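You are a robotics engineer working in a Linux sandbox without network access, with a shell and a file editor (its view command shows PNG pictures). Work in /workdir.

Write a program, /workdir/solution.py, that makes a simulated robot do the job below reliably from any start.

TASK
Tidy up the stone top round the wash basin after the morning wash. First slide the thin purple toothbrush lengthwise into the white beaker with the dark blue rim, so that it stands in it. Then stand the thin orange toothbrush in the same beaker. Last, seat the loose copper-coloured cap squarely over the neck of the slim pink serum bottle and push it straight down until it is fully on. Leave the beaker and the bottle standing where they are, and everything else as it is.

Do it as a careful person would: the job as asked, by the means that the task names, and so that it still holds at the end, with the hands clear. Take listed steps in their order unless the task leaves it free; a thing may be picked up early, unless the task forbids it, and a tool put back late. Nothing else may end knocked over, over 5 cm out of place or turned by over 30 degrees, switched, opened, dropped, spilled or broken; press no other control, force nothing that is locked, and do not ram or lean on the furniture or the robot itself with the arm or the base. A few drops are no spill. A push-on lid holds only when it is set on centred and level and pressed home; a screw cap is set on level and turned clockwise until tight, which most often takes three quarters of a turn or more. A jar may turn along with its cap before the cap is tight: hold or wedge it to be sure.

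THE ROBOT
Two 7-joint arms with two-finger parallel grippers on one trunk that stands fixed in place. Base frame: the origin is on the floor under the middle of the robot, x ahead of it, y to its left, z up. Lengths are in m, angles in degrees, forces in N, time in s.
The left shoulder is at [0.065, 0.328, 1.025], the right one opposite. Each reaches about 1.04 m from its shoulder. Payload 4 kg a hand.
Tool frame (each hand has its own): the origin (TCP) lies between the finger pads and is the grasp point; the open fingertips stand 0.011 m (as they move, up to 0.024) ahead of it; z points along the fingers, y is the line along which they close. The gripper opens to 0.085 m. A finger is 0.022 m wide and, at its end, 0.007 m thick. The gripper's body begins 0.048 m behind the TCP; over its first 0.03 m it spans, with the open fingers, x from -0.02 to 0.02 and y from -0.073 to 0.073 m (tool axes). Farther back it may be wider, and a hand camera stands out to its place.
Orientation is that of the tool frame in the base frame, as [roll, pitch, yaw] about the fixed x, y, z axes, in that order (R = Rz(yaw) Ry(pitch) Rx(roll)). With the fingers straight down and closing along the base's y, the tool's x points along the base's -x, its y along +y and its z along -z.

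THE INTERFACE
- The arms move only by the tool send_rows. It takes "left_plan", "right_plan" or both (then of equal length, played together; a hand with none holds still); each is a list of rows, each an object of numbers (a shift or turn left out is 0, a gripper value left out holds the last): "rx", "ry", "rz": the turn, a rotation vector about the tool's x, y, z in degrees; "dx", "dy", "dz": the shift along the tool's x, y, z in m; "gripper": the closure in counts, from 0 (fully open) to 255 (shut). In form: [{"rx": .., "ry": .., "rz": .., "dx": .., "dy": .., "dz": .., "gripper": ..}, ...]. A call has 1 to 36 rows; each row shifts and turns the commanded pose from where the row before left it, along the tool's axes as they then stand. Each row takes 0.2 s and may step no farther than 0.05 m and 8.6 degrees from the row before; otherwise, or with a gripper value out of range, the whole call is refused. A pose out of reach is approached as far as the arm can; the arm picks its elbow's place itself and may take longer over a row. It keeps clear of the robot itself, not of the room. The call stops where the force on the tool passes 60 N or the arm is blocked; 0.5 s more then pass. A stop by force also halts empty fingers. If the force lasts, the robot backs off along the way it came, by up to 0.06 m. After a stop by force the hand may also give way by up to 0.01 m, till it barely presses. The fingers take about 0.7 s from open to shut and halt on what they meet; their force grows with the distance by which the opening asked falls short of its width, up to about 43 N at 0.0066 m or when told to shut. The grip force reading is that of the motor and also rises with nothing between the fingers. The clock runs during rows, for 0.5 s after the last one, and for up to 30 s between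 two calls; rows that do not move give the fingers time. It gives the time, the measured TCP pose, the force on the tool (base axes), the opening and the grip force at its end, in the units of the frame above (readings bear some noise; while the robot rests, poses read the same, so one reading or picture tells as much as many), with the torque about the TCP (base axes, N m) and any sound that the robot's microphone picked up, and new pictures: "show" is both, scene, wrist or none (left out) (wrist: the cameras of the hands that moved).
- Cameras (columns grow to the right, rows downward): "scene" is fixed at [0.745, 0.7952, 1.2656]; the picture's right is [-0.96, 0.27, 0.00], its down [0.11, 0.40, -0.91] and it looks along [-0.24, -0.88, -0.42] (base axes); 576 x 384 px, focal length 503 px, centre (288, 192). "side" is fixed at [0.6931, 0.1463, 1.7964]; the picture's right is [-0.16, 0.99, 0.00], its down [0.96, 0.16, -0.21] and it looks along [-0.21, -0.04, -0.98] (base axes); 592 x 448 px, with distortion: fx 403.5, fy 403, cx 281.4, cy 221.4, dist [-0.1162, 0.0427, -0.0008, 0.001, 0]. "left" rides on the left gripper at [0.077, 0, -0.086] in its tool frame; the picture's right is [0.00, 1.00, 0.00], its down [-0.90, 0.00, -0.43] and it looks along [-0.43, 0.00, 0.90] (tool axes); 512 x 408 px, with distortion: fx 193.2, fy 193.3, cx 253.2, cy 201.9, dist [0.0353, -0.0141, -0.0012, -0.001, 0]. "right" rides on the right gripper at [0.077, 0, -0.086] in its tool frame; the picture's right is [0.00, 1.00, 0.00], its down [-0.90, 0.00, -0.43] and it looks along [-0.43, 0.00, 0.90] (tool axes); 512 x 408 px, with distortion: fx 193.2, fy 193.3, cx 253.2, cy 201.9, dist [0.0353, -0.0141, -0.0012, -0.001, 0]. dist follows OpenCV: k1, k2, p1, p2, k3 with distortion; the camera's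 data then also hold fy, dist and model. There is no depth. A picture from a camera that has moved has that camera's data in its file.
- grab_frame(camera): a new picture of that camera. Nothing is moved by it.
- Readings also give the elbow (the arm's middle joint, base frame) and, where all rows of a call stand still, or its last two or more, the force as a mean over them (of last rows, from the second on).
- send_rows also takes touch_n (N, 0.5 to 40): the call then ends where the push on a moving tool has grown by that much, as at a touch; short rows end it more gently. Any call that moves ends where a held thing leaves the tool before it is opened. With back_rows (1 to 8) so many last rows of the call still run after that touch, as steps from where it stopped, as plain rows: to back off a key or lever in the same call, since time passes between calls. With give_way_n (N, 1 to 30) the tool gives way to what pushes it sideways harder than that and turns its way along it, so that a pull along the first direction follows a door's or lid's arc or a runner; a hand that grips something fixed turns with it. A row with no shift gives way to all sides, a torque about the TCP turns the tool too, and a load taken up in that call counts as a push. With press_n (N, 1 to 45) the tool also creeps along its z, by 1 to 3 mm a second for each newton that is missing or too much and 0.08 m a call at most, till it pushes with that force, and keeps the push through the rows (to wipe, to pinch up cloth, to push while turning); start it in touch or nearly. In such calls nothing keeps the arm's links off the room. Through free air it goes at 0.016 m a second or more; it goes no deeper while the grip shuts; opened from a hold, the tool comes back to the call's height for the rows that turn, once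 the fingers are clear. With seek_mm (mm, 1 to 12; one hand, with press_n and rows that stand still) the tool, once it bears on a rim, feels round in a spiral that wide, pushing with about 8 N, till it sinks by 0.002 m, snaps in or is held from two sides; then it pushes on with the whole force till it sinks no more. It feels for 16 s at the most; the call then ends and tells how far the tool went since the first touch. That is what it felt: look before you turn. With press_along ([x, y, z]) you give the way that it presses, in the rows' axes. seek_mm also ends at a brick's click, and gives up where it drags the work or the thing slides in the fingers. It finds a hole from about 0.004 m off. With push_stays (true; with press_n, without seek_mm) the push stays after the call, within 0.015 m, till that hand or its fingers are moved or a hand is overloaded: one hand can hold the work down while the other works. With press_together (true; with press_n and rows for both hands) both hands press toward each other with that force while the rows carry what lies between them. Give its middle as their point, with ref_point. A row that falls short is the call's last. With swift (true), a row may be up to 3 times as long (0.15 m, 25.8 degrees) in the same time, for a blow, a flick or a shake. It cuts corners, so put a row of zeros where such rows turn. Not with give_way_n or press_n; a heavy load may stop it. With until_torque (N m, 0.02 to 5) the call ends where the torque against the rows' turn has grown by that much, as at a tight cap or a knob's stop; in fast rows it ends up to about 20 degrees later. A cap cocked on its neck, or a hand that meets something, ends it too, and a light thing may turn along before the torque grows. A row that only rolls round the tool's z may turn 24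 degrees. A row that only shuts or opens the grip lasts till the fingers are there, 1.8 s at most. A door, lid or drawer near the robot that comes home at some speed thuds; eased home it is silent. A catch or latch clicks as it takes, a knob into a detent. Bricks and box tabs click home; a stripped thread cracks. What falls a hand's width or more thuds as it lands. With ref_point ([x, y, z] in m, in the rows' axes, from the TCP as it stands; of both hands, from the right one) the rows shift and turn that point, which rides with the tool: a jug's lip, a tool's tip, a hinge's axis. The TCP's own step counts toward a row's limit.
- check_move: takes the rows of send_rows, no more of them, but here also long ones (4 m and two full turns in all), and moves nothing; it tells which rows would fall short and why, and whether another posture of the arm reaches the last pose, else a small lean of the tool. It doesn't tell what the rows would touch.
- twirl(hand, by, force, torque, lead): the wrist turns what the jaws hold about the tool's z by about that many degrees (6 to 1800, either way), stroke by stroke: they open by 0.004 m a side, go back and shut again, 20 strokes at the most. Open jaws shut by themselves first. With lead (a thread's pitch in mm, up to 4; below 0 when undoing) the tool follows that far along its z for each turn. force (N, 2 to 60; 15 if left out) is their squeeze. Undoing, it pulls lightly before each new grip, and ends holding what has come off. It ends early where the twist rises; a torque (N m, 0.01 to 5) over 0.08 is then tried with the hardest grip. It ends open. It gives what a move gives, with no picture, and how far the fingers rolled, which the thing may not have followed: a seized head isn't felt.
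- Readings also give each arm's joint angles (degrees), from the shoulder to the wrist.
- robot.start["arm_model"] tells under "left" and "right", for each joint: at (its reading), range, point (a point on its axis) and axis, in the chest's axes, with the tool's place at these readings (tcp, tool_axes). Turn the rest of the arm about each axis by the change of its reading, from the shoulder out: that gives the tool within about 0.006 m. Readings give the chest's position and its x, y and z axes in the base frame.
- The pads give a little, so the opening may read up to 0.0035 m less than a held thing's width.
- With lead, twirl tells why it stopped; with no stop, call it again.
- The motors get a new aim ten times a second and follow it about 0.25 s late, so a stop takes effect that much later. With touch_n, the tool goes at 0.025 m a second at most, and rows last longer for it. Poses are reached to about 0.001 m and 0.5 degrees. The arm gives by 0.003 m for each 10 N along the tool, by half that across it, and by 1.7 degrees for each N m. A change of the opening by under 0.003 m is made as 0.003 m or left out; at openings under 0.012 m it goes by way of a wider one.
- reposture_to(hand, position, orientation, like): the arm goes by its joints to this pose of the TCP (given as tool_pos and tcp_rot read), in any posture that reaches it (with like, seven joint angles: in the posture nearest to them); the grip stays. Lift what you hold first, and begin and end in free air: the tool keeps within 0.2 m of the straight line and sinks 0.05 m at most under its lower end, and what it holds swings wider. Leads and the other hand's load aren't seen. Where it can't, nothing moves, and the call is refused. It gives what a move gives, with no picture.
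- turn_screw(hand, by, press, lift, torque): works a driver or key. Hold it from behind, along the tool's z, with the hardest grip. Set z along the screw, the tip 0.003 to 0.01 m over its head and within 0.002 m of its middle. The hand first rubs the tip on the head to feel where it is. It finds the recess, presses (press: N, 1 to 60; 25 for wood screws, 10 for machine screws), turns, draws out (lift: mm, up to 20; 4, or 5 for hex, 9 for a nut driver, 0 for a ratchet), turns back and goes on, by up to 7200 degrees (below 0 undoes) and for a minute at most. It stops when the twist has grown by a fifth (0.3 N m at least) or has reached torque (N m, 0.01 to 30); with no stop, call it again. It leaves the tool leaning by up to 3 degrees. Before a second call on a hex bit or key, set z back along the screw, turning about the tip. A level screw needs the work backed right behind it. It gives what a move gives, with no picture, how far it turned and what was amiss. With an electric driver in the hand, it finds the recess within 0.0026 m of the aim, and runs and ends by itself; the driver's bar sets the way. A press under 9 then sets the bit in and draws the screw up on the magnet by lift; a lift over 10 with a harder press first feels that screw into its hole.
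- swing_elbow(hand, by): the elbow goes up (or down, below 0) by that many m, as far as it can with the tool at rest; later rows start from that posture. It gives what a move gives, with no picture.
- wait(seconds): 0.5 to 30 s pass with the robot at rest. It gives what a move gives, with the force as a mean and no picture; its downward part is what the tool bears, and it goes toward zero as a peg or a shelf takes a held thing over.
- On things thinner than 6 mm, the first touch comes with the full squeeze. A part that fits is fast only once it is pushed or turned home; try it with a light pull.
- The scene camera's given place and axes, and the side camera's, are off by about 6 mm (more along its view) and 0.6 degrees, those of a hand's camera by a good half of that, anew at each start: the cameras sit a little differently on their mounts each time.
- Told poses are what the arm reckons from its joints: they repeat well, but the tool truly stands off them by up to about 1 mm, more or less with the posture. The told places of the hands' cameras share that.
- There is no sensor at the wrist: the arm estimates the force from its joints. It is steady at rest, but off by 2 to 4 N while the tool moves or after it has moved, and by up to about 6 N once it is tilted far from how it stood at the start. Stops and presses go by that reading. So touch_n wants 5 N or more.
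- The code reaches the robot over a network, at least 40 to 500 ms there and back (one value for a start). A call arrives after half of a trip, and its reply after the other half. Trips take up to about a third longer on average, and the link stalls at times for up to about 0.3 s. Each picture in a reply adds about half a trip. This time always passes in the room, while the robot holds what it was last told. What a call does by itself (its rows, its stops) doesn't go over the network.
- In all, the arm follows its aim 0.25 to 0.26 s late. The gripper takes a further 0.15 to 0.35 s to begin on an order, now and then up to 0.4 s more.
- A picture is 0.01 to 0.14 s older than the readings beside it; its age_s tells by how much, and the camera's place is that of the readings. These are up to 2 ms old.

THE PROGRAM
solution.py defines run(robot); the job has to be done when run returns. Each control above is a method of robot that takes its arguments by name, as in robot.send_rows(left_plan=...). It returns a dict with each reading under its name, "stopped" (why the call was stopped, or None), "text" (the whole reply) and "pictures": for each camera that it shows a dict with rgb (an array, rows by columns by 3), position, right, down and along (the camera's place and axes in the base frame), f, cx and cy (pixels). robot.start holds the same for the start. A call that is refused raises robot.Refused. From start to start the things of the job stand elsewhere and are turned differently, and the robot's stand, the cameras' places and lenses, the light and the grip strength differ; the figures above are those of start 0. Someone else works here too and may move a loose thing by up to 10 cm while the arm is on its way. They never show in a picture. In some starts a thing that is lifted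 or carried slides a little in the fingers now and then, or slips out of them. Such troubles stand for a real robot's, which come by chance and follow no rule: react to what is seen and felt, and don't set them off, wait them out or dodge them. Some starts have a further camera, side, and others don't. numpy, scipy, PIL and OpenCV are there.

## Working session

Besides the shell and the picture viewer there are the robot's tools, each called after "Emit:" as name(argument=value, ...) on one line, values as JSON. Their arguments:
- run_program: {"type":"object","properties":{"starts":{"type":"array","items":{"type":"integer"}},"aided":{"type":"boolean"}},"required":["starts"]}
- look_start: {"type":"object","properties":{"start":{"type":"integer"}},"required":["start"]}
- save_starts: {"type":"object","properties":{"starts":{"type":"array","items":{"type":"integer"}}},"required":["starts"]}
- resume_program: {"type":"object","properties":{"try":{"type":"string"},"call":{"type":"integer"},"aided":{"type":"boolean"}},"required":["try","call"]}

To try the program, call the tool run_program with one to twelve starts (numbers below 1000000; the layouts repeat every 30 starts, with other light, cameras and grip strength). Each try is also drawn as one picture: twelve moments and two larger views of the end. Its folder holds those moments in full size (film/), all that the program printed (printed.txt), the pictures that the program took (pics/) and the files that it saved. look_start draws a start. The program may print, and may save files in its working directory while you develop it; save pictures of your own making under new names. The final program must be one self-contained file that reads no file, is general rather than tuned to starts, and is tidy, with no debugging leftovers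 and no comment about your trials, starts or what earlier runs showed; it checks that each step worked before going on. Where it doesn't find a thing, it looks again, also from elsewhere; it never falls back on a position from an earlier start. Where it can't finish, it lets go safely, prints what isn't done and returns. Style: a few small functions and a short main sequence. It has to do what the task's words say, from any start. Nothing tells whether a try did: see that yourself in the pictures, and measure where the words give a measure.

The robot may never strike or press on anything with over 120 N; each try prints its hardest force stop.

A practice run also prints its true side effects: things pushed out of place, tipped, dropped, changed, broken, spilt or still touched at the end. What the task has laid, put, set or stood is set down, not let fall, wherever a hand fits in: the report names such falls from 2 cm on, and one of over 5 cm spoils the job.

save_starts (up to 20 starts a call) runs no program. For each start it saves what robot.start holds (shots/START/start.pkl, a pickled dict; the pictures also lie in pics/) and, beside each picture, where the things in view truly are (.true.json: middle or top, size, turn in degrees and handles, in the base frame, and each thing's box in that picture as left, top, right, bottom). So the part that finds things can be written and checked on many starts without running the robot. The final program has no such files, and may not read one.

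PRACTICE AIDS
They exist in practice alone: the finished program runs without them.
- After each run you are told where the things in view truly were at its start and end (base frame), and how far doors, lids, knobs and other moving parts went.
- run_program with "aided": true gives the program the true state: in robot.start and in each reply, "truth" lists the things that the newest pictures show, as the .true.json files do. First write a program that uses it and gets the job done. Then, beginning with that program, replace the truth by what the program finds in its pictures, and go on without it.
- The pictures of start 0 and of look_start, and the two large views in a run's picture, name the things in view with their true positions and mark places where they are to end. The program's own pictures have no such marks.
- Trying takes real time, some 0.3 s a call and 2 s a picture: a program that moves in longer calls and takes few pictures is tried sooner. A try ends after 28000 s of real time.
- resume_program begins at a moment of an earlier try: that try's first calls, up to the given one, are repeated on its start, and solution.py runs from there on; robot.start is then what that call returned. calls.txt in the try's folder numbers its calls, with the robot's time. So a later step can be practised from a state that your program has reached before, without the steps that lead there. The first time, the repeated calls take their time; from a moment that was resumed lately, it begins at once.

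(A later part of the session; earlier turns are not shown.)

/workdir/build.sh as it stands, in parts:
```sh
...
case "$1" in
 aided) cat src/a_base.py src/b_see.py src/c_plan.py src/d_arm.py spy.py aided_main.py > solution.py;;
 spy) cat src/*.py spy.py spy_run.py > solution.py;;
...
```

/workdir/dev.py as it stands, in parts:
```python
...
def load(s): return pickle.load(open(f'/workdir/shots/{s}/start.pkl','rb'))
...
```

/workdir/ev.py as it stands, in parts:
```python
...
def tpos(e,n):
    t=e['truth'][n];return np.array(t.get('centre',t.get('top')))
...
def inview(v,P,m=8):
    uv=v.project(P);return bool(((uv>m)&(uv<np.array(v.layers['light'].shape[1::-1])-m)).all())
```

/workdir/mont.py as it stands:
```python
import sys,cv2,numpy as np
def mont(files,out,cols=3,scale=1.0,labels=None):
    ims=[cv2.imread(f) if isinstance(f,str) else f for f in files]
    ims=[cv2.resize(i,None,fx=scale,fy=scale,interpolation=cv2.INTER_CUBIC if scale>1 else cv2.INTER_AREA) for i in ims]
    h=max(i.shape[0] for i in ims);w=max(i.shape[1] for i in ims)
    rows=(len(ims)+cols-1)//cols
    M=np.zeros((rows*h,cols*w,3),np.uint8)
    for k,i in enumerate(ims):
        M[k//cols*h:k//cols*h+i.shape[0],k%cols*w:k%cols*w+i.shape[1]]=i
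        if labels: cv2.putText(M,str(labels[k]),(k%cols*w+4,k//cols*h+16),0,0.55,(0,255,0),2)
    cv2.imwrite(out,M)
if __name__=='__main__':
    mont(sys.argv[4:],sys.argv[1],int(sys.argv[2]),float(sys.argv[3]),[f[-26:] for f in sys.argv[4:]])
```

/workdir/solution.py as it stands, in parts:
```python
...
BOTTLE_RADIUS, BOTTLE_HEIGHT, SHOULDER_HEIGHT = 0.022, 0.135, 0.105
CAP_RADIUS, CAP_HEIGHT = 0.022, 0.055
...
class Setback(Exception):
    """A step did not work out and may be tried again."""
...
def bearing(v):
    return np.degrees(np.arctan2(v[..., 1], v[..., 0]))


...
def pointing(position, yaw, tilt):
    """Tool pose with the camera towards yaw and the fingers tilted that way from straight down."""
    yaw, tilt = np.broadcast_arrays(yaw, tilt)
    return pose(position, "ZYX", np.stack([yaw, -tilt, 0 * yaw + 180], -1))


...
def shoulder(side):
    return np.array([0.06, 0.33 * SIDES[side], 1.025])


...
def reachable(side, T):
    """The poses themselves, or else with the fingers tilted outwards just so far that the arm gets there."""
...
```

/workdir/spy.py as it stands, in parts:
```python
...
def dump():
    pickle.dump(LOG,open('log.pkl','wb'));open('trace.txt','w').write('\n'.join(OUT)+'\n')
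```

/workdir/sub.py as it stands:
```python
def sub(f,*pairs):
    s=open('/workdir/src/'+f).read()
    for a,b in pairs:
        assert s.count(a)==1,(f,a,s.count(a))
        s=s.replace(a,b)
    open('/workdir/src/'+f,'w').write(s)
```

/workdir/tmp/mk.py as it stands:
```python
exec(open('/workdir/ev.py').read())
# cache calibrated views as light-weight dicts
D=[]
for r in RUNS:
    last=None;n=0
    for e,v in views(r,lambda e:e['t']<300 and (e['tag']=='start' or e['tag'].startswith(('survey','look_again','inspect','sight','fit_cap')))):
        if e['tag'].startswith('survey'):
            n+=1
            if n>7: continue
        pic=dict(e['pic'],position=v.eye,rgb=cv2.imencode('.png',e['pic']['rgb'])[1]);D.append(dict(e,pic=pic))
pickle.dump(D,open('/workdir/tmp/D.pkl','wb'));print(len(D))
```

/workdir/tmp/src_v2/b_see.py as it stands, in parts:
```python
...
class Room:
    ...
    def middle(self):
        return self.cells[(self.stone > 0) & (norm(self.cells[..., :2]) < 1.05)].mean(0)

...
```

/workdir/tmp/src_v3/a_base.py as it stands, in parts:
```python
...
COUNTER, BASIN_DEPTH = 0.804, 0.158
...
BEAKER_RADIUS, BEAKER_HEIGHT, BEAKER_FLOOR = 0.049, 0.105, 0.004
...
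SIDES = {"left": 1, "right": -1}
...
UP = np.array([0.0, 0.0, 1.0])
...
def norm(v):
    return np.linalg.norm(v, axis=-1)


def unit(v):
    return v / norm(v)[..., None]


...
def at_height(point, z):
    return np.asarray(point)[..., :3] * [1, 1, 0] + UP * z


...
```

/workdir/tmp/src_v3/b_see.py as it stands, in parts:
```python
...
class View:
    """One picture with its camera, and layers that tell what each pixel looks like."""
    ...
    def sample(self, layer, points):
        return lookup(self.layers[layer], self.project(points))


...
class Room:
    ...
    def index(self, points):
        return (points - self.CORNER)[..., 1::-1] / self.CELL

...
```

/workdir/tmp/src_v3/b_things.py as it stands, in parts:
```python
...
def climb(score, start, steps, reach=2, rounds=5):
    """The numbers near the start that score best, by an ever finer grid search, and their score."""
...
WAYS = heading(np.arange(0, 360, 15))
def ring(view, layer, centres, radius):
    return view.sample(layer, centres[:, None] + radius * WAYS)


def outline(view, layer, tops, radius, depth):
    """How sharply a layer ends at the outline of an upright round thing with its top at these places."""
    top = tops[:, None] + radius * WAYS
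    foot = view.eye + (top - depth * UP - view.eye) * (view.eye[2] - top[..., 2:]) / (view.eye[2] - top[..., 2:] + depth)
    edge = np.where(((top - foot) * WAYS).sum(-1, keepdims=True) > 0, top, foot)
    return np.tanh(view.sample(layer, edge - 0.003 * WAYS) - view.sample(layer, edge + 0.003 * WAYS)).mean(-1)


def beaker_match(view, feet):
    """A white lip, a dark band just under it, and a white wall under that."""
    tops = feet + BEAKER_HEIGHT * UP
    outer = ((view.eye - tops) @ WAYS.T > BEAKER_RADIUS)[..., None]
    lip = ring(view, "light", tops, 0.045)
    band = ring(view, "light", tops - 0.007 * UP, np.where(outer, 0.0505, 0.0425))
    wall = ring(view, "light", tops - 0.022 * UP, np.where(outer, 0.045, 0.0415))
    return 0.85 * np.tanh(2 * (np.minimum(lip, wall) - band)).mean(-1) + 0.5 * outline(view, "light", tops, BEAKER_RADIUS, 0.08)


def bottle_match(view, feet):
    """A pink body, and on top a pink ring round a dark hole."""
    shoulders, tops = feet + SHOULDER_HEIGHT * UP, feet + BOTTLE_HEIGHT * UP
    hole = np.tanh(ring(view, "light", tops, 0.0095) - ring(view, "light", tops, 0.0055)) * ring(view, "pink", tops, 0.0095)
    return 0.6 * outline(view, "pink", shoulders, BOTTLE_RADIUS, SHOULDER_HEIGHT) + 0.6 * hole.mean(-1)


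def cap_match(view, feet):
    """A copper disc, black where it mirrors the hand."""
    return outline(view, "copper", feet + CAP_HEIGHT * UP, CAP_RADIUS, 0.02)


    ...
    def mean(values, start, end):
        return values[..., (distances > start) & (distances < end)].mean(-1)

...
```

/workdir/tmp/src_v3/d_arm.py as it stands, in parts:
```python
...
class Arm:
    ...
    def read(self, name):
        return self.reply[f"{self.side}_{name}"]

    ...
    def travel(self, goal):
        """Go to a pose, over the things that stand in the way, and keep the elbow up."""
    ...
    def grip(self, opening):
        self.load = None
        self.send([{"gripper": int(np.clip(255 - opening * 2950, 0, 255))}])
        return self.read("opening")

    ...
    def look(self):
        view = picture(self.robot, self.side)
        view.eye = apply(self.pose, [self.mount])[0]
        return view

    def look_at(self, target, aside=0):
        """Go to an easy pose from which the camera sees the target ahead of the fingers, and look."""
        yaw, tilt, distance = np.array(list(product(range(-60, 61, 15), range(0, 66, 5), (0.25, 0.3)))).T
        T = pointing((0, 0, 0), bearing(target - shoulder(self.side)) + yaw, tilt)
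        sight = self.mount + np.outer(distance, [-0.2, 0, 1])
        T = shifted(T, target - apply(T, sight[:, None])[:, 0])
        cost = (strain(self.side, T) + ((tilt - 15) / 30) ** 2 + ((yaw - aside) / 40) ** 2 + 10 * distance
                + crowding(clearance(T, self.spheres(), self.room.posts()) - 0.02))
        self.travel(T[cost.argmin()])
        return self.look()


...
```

View /workdir/tmp/a.png

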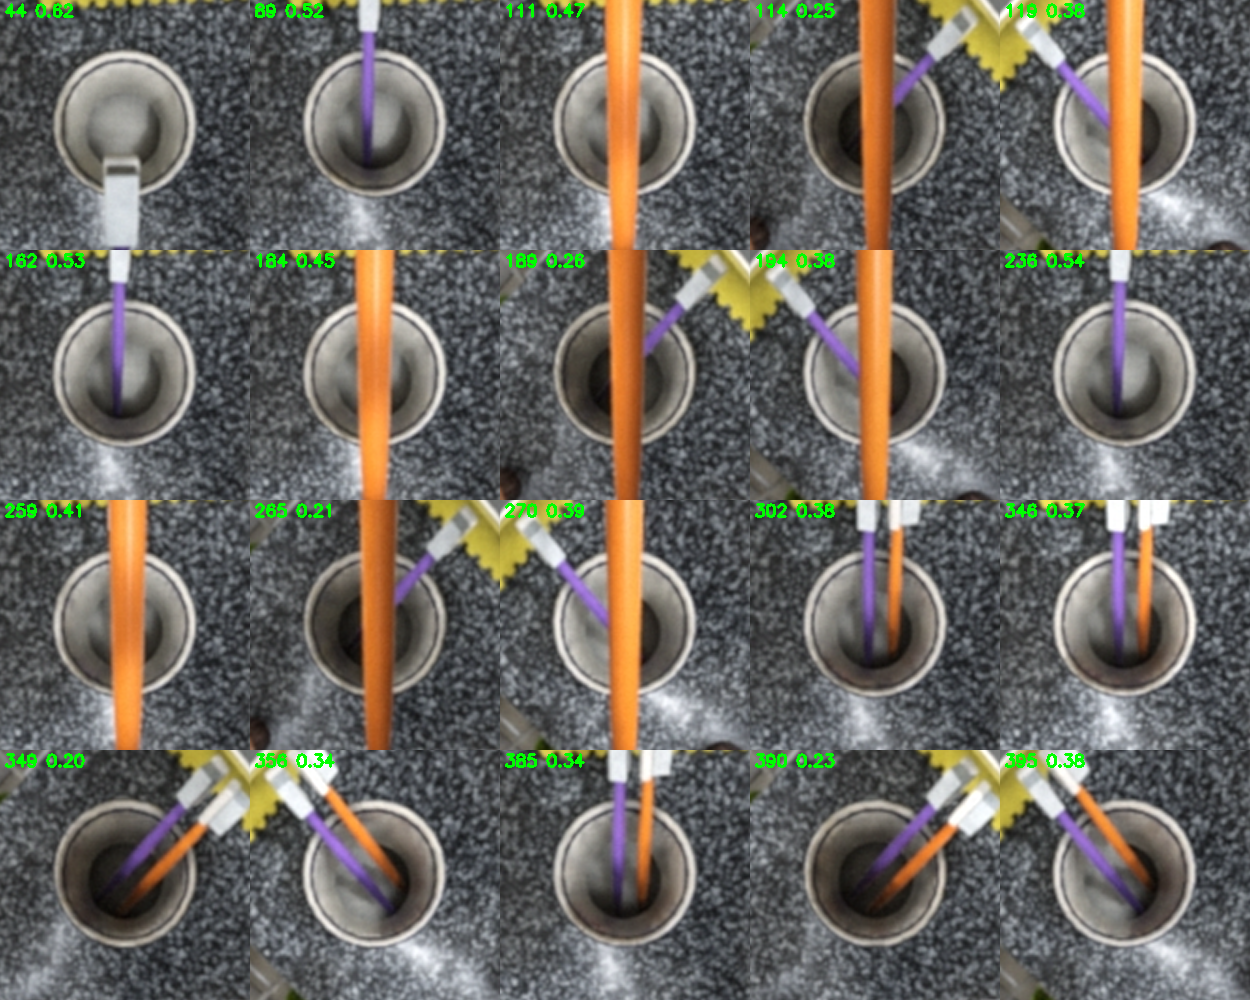

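```bash
cd /workdir; sed -i "s/^RUNS=.*/RUNS=runs('009','010','011','013','015')/" ev.py; python3 tmp/mk.py; cat > tmp/e19.py <<'E'
exec(open('/workdir/ev.py').read())
S=[]
for e in pickle.load(open('/workdir/tmp/D.pkl','rb')):
    if not('beaker' in e['truth'] and e['tag'].startswith(('inspect_b','survey')) and e['cam'] in SIDES) or (e['run']=='011_start24' and e['t']>100): continue
    e['pic']['rgb']=cv2.imdecode(e['pic']['rgb'],1);v=View(e['pic']);f=at_height(tpos(e,'beaker'),COUNTER)
    if not inview(v,f+BEAKER_HEIGHT*UP+BEAKER_RADIUS*WAYS): continue
    p=climb(lambda x:beaker_match(v,x),f,[0.002,0.002,0],reach=3)[0];ang=np.degrees(np.arccos(unit(v.eye-f-BEAKER_HEIGHT*UP)[2]))
    rad=0.14 if e['tag'][0]=='i' else 0.4
    g=np.mgrid[-rad:rad:0.004,-rad:rad:0.004].reshape(2,-1).T;P=f+np.c_[g,0*g[:,0]];P=P[(norm(P-f)>0.02)&(norm(P-f)<rad)]
    def feats(feet):
        tops = feet + BEAKER_HEIGHT * UP;outer = ((v.eye - tops) @ WAYS.T > BEAKER_RADIUS)[..., None]
        top = tops[:, None] + BEAKER_RADIUS * WAYS;depth=0.08
        foot = v.eye + (top - depth * UP - v.eye) * (v.eye[2] - top[..., 2:]) / (v.eye[2] - top[..., 2:] + depth)
        edge = np.where(((top - foot) * WAYS).sum(-1, keepdims=True) > 0, top, foot)
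        return np.float32([ring(v, "light", tops, 0.045),ring(v, "light", tops - 0.007 * UP, np.where(outer, 0.0505, 0.0425)),ring(v, "light", tops - 0.022 * UP, np.where(outer, 0.045, 0.0415)),v.sample('light',edge-0.003*WAYS),v.sample('light',edge+0.003*WAYS)])
    F=feats(P);r=np.tanh(2*(F[0]-F[1])).mean(-1)+np.tanh(2*(np.minimum(F[0],F[2])-F[1])).mean(-1)+np.tanh(F[3]-F[4]).mean(-1)
    c=P[np.argsort(-r)[:40]];c=(c[:,None]+np.array(list(product((-1,0,1),(-1,0,1),[0])))*0.0013).reshape(-1,3)
    S.append((e['run'],e['tag'][0],ang,feats(p+np.array(list(product((-1,0,1),(-1,0,1),[0])))*0.0007),feats(c)))
pickle.dump(S,open('/workdir/tmp/S.pkl','wb'))
E
python3 tmp/e19.py; cat > tmp/e20.py <<'E'
import pickle,numpy as np
S=pickle.load(open('/workdir/tmp/S.pkl','rb'));T=np.tanh;m=lambda x:x.mean(-1)
V={'now':lambda L,B,W,I,O:0.85*m(T(2*(np.minimum(L,W)-B)))+0.5*m(T(I-O)),
'k5':lambda L,B,W,I,O:0.7*m(T(5*(np.minimum(L,W)-B)))+0.5*m(T(I-O)),
'lip':lambda L,B,W,I,O:0.7*m(T(2*(L-B)))+0.5*m(T(I-O)),
'lip4':lambda L,B,W,I,O:0.7*m(T(4*(L-B)))+0.5*m(T(2*(I-O))),
'mix':lambda L,B,W,I,O:0.4*m(T(3*(L-B)))+0.4*m(T(3*(np.minimum(L,W)-B)))+0.4*m(T(2*(I-O))),
'ridge':lambda L,B,W,I,O:0.7*m(T(3*np.minimum(L-B,I-O)))+0.5*m(T(2*(np.minimum(L,W)-B))),
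'ridge2':lambda L,B,W,I,O:1.0*m(T(3*np.minimum(L-B,I-O)))+0.25*m(T(2*(np.minimum(L,W)-B))),
'ridge3':lambda L,B,W,I,O:m(T(4*np.minimum(np.minimum(L,W+0.3)-B,I-O))),
'ridge4':lambda L,B,W,I,O:m(T(4*np.minimum(np.minimum(L,W+0.6)-B,I-O))),
'ridge5':lambda L,B,W,I,O:m(T(4*np.minimum(L-B,I-O))),
}
A=np.array([s[2] for s in S]);K=np.array([s[1] for s in S])
for n,f in V.items():
    t=np.array([f(*s[3]).max() for s in S]);x=np.array([f(*s[4]).max() for s in S]);o=n.ljust(7)
    for lab,k in (('i<10',(K=='i')&(A<10)),('i<20',(K=='i')&(A>=10)&(A<20)),('i>20',(K=='i')&(A>=20)),('surv',K=='s')):
        o+=f' | {lab}({k.sum()}) {t[k].min():.2f} {np.median(t[k]):.2f} f{x[k].max():.2f}'
    print(o)
E
python3 tmp/e20.py
```

```text
790
now     | i<10(91) 0.21 0.62 f0.25 | i<20(45) 0.58 0.75 f0.29 | i>20(26) 0.63 0.79 f0.34 | surv(83) 0.53 0.84 f0.29
k5      | i<10(91) 0.19 0.73 f0.31 | i<20(45) 0.58 0.82 f0.29 | i>20(26) 0.62 0.83 f0.31 | surv(83) 0.60 0.85 f0.28
lip     | i<10(91) 0.67 0.88 f0.42 | i<20(45) 0.74 0.87 f0.43 | i>20(26) 0.77 0.87 f0.52 | surv(83) 0.62 0.82 f0.51
lip4    | i<10(91) 0.91 1.06 f0.58 | i<20(45) 0.84 1.01 f0.55 | i>20(26) 0.95 1.04 f0.67 | surv(83) 0.82 1.00 f0.62
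mix     | i<10(91) 0.58 0.85 f0.42 | i<20(45) 0.77 0.90 f0.40 | i>20(26) 0.82 0.92 f0.45 | surv(83) 0.69 0.94 f0.39
ridge   | i<10(91) 0.44 0.71 f0.24 | i<20(45) 0.56 0.75 f0.22 | i>20(26) 0.69 0.81 f0.21 | surv(83) 0.47 0.82 f0.25
ridge2  | i<10(91) 0.64 0.88 f0.30 | i<20(45) 0.55 0.85 f0.22 | i>20(26) 0.79 0.88 f0.29 | surv(83) 0.53 0.87 f0.26
ridge3  | i<10(91) 0.57 0.80 f0.25 | i<20(45) 0.44 0.72 f0.20 | i>20(26) 0.47 0.75 f0.20 | surv(83) 0.38 0.75 f0.24
ridge4  | i<10(91) 0.65 0.84 f0.29 | i<20(45) 0.45 0.72 f0.23 | i>20(26) 0.65 0.80 f0.30 | surv(83) 0.41 0.76 f0.29
ridge5  | i<10(91) 0.65 0.84 f0.35 | i<20(45) 0.45 0.73 f0.23 | i>20(26) 0.70 0.80 f0.30 | surv(83) 0.42 0.77 f0.31
```

```bash
cd /workdir; python3 - <<'E'
s=open('/workdir/tmp/e20.py').read()
a=s.index("V={");b=s.index("A=np.array")
s=s[:a]+"V={f'{a} {k} {b} {j}':(lambda L,B,W,I,O,a=a,b=b,k=k,j=j:a*m(T(k*np.minimum(L-B,I-O)))+b*m(T(j*(np.minimum(L,W)-B)))) for a,b in((0.8,0.4),(0.7,0.5),(0.9,0.3)) for k in(3,5) for j in(2,4)}\n"+s[b:]
exec(s)
E
```

```text
0.8 3 0.4 2 | i<10(91) 0.52 0.76 f0.25 | i<20(45) 0.54 0.77 f0.21 | i>20(26) 0.71 0.82 f0.24 | surv(83) 0.48 0.82 f0.25
0.8 3 0.4 4 | i<10(91) 0.50 0.83 f0.29 | i<20(45) 0.60 0.84 f0.24 | i>20(26) 0.74 0.87 f0.25 | surv(83) 0.54 0.88 f0.26
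0.8 5 0.4 2 | i<10(91) 0.58 0.82 f0.31 | i<20(45) 0.59 0.82 f0.24 | i>20(26) 0.75 0.86 f0.27 | surv(83) 0.60 0.90 f0.27
0.8 5 0.4 4 | i<10(91) 0.57 0.89 f0.34 | i<20(45) 0.64 0.88 f0.27 | i>20(26) 0.77 0.92 f0.28 | surv(83) 0.65 0.96 f0.28
0.7 3 0.5 2 | i<10(91) 0.44 0.71 f0.24 | i<20(45) 0.56 0.75 f0.22 | i>20(26) 0.69 0.81 f0.21 | surv(83) 0.47 0.82 f0.25
0.7 3 0.5 4 | i<10(91) 0.42 0.81 f0.30 | i<20(45) 0.62 0.82 f0.25 | i>20(26) 0.72 0.87 f0.23 | surv(83) 0.53 0.90 f0.27
0.7 5 0.5 2 | i<10(91) 0.51 0.76 f0.28 | i<20(45) 0.60 0.79 f0.24 | i>20(26) 0.71 0.85 f0.24 | surv(83) 0.57 0.89 f0.27
0.7 5 0.5 4 | i<10(91) 0.47 0.85 f0.34 | i<20(45) 0.66 0.86 f0.28 | i>20(26) 0.74 0.92 f0.26 | surv(83) 0.64 0.96 f0.29
0.9 3 0.3 2 | i<10(91) 0.58 0.82 f0.27 | i<20(45) 0.53 0.81 f0.21 | i>20(26) 0.74 0.83 f0.26 | surv(83) 0.50 0.83 f0.25
0.9 3 0.3 4 | i<10(91) 0.58 0.86 f0.29 | i<20(45) 0.57 0.84 f0.23 | i>20(26) 0.76 0.87 f0.27 | surv(83) 0.54 0.87 f0.26
0.9 5 0.3 2 | i<10(91) 0.64 0.87 f0.34 | i<20(45) 0.58 0.85 f0.25 | i>20(26) 0.78 0.89 f0.30 | surv(83) 0.63 0.92 f0.28
0.9 5 0.3 4 | i<10(91) 0.65 0.93 f0.35 | i<20(45) 0.62 0.89 f0.27 | i>20(26) 0.80 0.93 f0.30 | surv(83) 0.65 0.96 f0.30
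```

```bash
cd /workdir; python3 - <<'E'
from sub import sub
sub('b_things.py',
('"""How sharply a layer ends at the outline of an upright round thing with its top at these places."""','"""By how much a layer drops, all round the outline of an upright round thing with its top at these places."""'),
('return np.tanh(view.sample(layer, edge - 0.003 * WAYS) - view.sample(layer, edge + 0.003 * WAYS)).mean(-1)','return view.sample(layer, edge - 0.003 * WAYS) - view.sample(layer, edge + 0.003 * WAYS)'),
('''    return 0.85 * np.tanh(2 * (np.minimum(lip, wall) - band)).mean(-1) + 0.5 * outline(view, "light", tops, BEAKER_RADIUS, 0.08)''',
'''    edge = outline(view, "light", tops, BEAKER_RADIUS, 0.08)
    return (0.8 * np.tanh(4 * np.minimum(lip - band, edge)) + 0.3 * np.tanh(4 * (np.minimum(lip, wall) - band))).mean(-1)'''),
('return 0.6 * outline(view, "pink", shoulders, BOTTLE_RADIUS, SHOULDER_HEIGHT) + 0.6 * hole.mean(-1)','return 0.6 * (np.tanh(outline(view, "pink", shoulders, BOTTLE_RADIUS, SHOULDER_HEIGHT)) + hole).mean(-1)'),
('return outline(view, "copper", feet + CAP_HEIGHT * UP, CAP_RADIUS, 0.02)','return np.tanh(outline(view, "copper", feet + CAP_HEIGHT * UP, CAP_RADIUS, 0.02)).mean(-1)'))
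sub('d_arm.py',
('"""Go to an easy pose from which the camera sees the target ahead of the fingers, and look."""','"""Go to an easy pose from which the camera sees the target past the fingers and their load, and look."""'),
('yaw, tilt, distance = np.array(list(product(range(-60, 61, 15), range(0, 66, 5), (0.25, 0.3)))).T','yaw, tilt, distance, across = np.array(list(product(range(-60, 61, 15), range(0, 66, 5), (0.25, 0.3), (-0.3, 0.3)))).T'),
('sight = self.mount + np.outer(distance, [-0.2, 0, 1])','sight = self.mount + distance[:, None] * (np.outer(across, [0, 1, 0]) + [-0.2, 0, 1])'))
E
cat > drop.py <<'E'

_si=slide_in;DROPS=['purple','orange']
def slide_in(arm,room,colour,grip):
    if colour in DROPS:
        DROPS.remove(colour);rng=np.random.default_rng(int(abs(room.middle[1])*1e6)+len(DROPS))
        c=room.cells.reshape(-1,3);c=c[c[:,2]<c[:,2].min()+0.003].mean(0)
        p=at_height(c+[*rng.uniform(-0.07,0.04,1),*rng.uniform(-0.1,0.1,1),0],0.96)
        arm.travel(reachable(arm.side,pointing(p,bearing(p-shoulder(arm.side))+rng.uniform(-80,80),10)));arm.grip(0.04);HELD[0]=colour
        raise Setback('dev drop')
    return _si(arm,room,colour,grip)
E
./build.sh spy; cat drop.py >> solution.py
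```

```text
1117 solution.py
```

Emit:
run_program(starts=[7,2,24], aided=true)

```text
start 7: the program ran to its end; ended at 915 s after 397 calls; force stops 0; side effects: none; picture: runs/016_start7/film.png
truly, at the start (base frame, m): toothbrush middle [0.571, -0.052, 0.812], turned -104.0 degrees; white beaker top [0.858, 0.201, 0.808], turned -167.0 degrees; toothbrush middle [0.518, -0.348, 0.812], turned -79.0 degrees; serum bottle middle [0.863, 0.044, 0.871], turned 161.0 degrees; serum cap middle [0.666, 0.2, 0.831], turned -90.0 degrees
truly, at the end (base frame, m): toothbrush middle [0.878, 0.207, 0.885], turned -2.0 degrees; white beaker top [0.858, 0.201, 0.808], turned -166.0 degrees; toothbrush middle [0.749, -0.184, 0.66], turned -100.0 degrees; serum bottle middle [0.863, 0.044, 0.871], turned 161.0 degrees
truly, parts that move: switch box cover turns from 0 (shut) to 120 (open) degrees: -0 at the start, -0 to -0 on the way, -0 at the end; basin tap lever turns from 0 (shut) to 25 (open) degrees: -0 at the start, -0 to -0 on the way, -0 at the end; vanity left door turns from 0 (shut) to 100 (open) degrees: 0 at the start, 0 to 0 on the way, 0 at the end; vanity right door turns from 0 (shut) to 84 (open) degrees: 0 at the start, 0 to 0 on the way, 0 at the end
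Setback: dev drop
Setback: purple: the hand does not get down to it
Setback: purple: the hand does not get down to it
Setback: purple: the hand does not get down to it
Setback: purple: the hand does not get down to it
Setback: orange: no longer in view
Setback: it slipped out of the fingers
Setback: dev drop
Not done: orange brush into the beaker, cap onto the bottle, last check

start 2: the program ran to its end; ended at 375 s after 161 calls; force stops 0; side effects: purple toothbrush was dropped, not set down; orange toothbrush was dropped, not set down; picture: runs/016_start2/film.png
truly, at the start (base frame, m): toothbrush middle [0.452, 0.435, 0.812], turned -47.0 degrees; white beaker top [0.493, 0.784, 0.808], turned 165.0 degrees; toothbrush middle [0.561, 0.274, 0.812], turned 133.0 degrees; serum bottle middle [0.417, 0.607, 0.871], turned -23.0 degrees; serum cap middle [0.368, 0.678, 0.831], turned -45.0 degrees; toothbrush beaker middle [0.493, 0.784, 0.857], turned 165.0 degrees
truly, at the end (base frame, m): toothbrush middle [0.514, 0.79, 0.885], turned 24.0 degrees; white beaker top [0.494, 0.784, 0.808], turned 164.0 degrees; toothbrush middle [0.509, 0.804, 0.887], turned 25.0 degrees; serum bottle middle [0.416, 0.608, 0.871], turned -23.0 degrees; serum cap middle [0.416, 0.608, 0.937], turned 111.0 degrees
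truly, parts that move: switch box cover turns from 0 (shut) to 120 (open) degrees: -0 at the start, -0 to -0 on the way, -0 at the end; basin tap lever turns from 0 (shut) to 25 (open) degrees: -0 at the start, -0 to -0 on the way, -0 at the end; vanity left door turns from 0 (shut) to 100 (open) degrees: 0 at the start, 0 to 0 on the way, 0 at the end; vanity right door turns from 0 (shut) to 84 (open) degrees: 0 at the start, 0 to 0 on the way, 0 at the end
Setback: dev drop
Setback: dev drop
Done.

start 24: the program ran to its end; ended at 341 s after 153 calls; force stops 0; side effects: orange toothbrush was dropped, not set down; purple toothbrush was dropped, not set down; picture: runs/016_start24/film.png
truly, at the start (base frame, m): toothbrush middle [0.273, -0.518, 0.812], turned 54.0 degrees; white beaker top [0.766, -0.418, 0.808], turned -161.0 degrees; toothbrush middle [0.18, -0.725, 0.812], turned -128.0 degrees; serum bottle middle [0.569, -0.439, 0.871], turned -23.0 degrees; serum cap middle [0.643, -0.404, 0.831], turned -135.0 degrees; basin tap lever middle [0.641, -0.828, 0.9], turned to -0.0 degrees (shut 0.0, open 25.0); toothbrush beaker middle [0.766, -0.418, 0.857], turned -161.0 degrees
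truly, at the end (base frame, m): toothbrush middle [0.783, -0.42, 0.885], turned -14.0 degrees; white beaker top [0.763, -0.419, 0.808], turned -162.0 degrees; toothbrush middle [0.779, -0.436, 0.886], turned -14.0 degrees; serum bottle middle [0.569, -0.439, 0.871], turned -23.0 degrees; serum cap middle [0.569, -0.439, 0.937], turned 147.0 degrees
truly, parts that move: basin tap lever turns from 0 (shut) to 25 (open) degrees: -0 at the start, -0 to -0 on the way, -0 at the end; switch box cover turns from 0 (shut) to 120 (open) degrees: -0 at the start, -0 to -0 on the way, -0 at the end; vanity left door turns from 0 (shut) to 100 (open) degrees: 0 at the start, 0 to 0 on the way, 0 at the end; shampoo pump slides from 0 (shut) to 14 (open) mm: -0 at the start, -0 to -0 on the way, -0 at the end
Setback: dev drop
Setback: dev drop
Done.
```

```bash
cd /workdir; ls; wc -l src/*.py; ls runs | tail -20
```

```text
__pycache__
aided_main.py
build.sh
cstat.py
dev.py
drop.py
ev.py
exp1.py
exp2.py
exp_main.py
hops.sh
lib.py
mont.py
pics
rep.sh
runs
shots
solution.py
spy.py
spy_run.py
src
start0
sub.py
summ.py
t1.py
t2.py
tmp
  205 src/a_base.py
  145 src/b_see.py
  175 src/b_things.py
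  130 src/c_plan.py
  138 src/d_arm.py
  254 src/e_job.py
 1047 total
011_start23
011_start24
011_start25
011_start26
012_start0
013_start16
013_start22
013_start24
013_start7
014_start24
015_start2
015_start24
015_start27
015_start28
015_start29
015_start3
015_start9
016_start2
016_start24
016_start7
```

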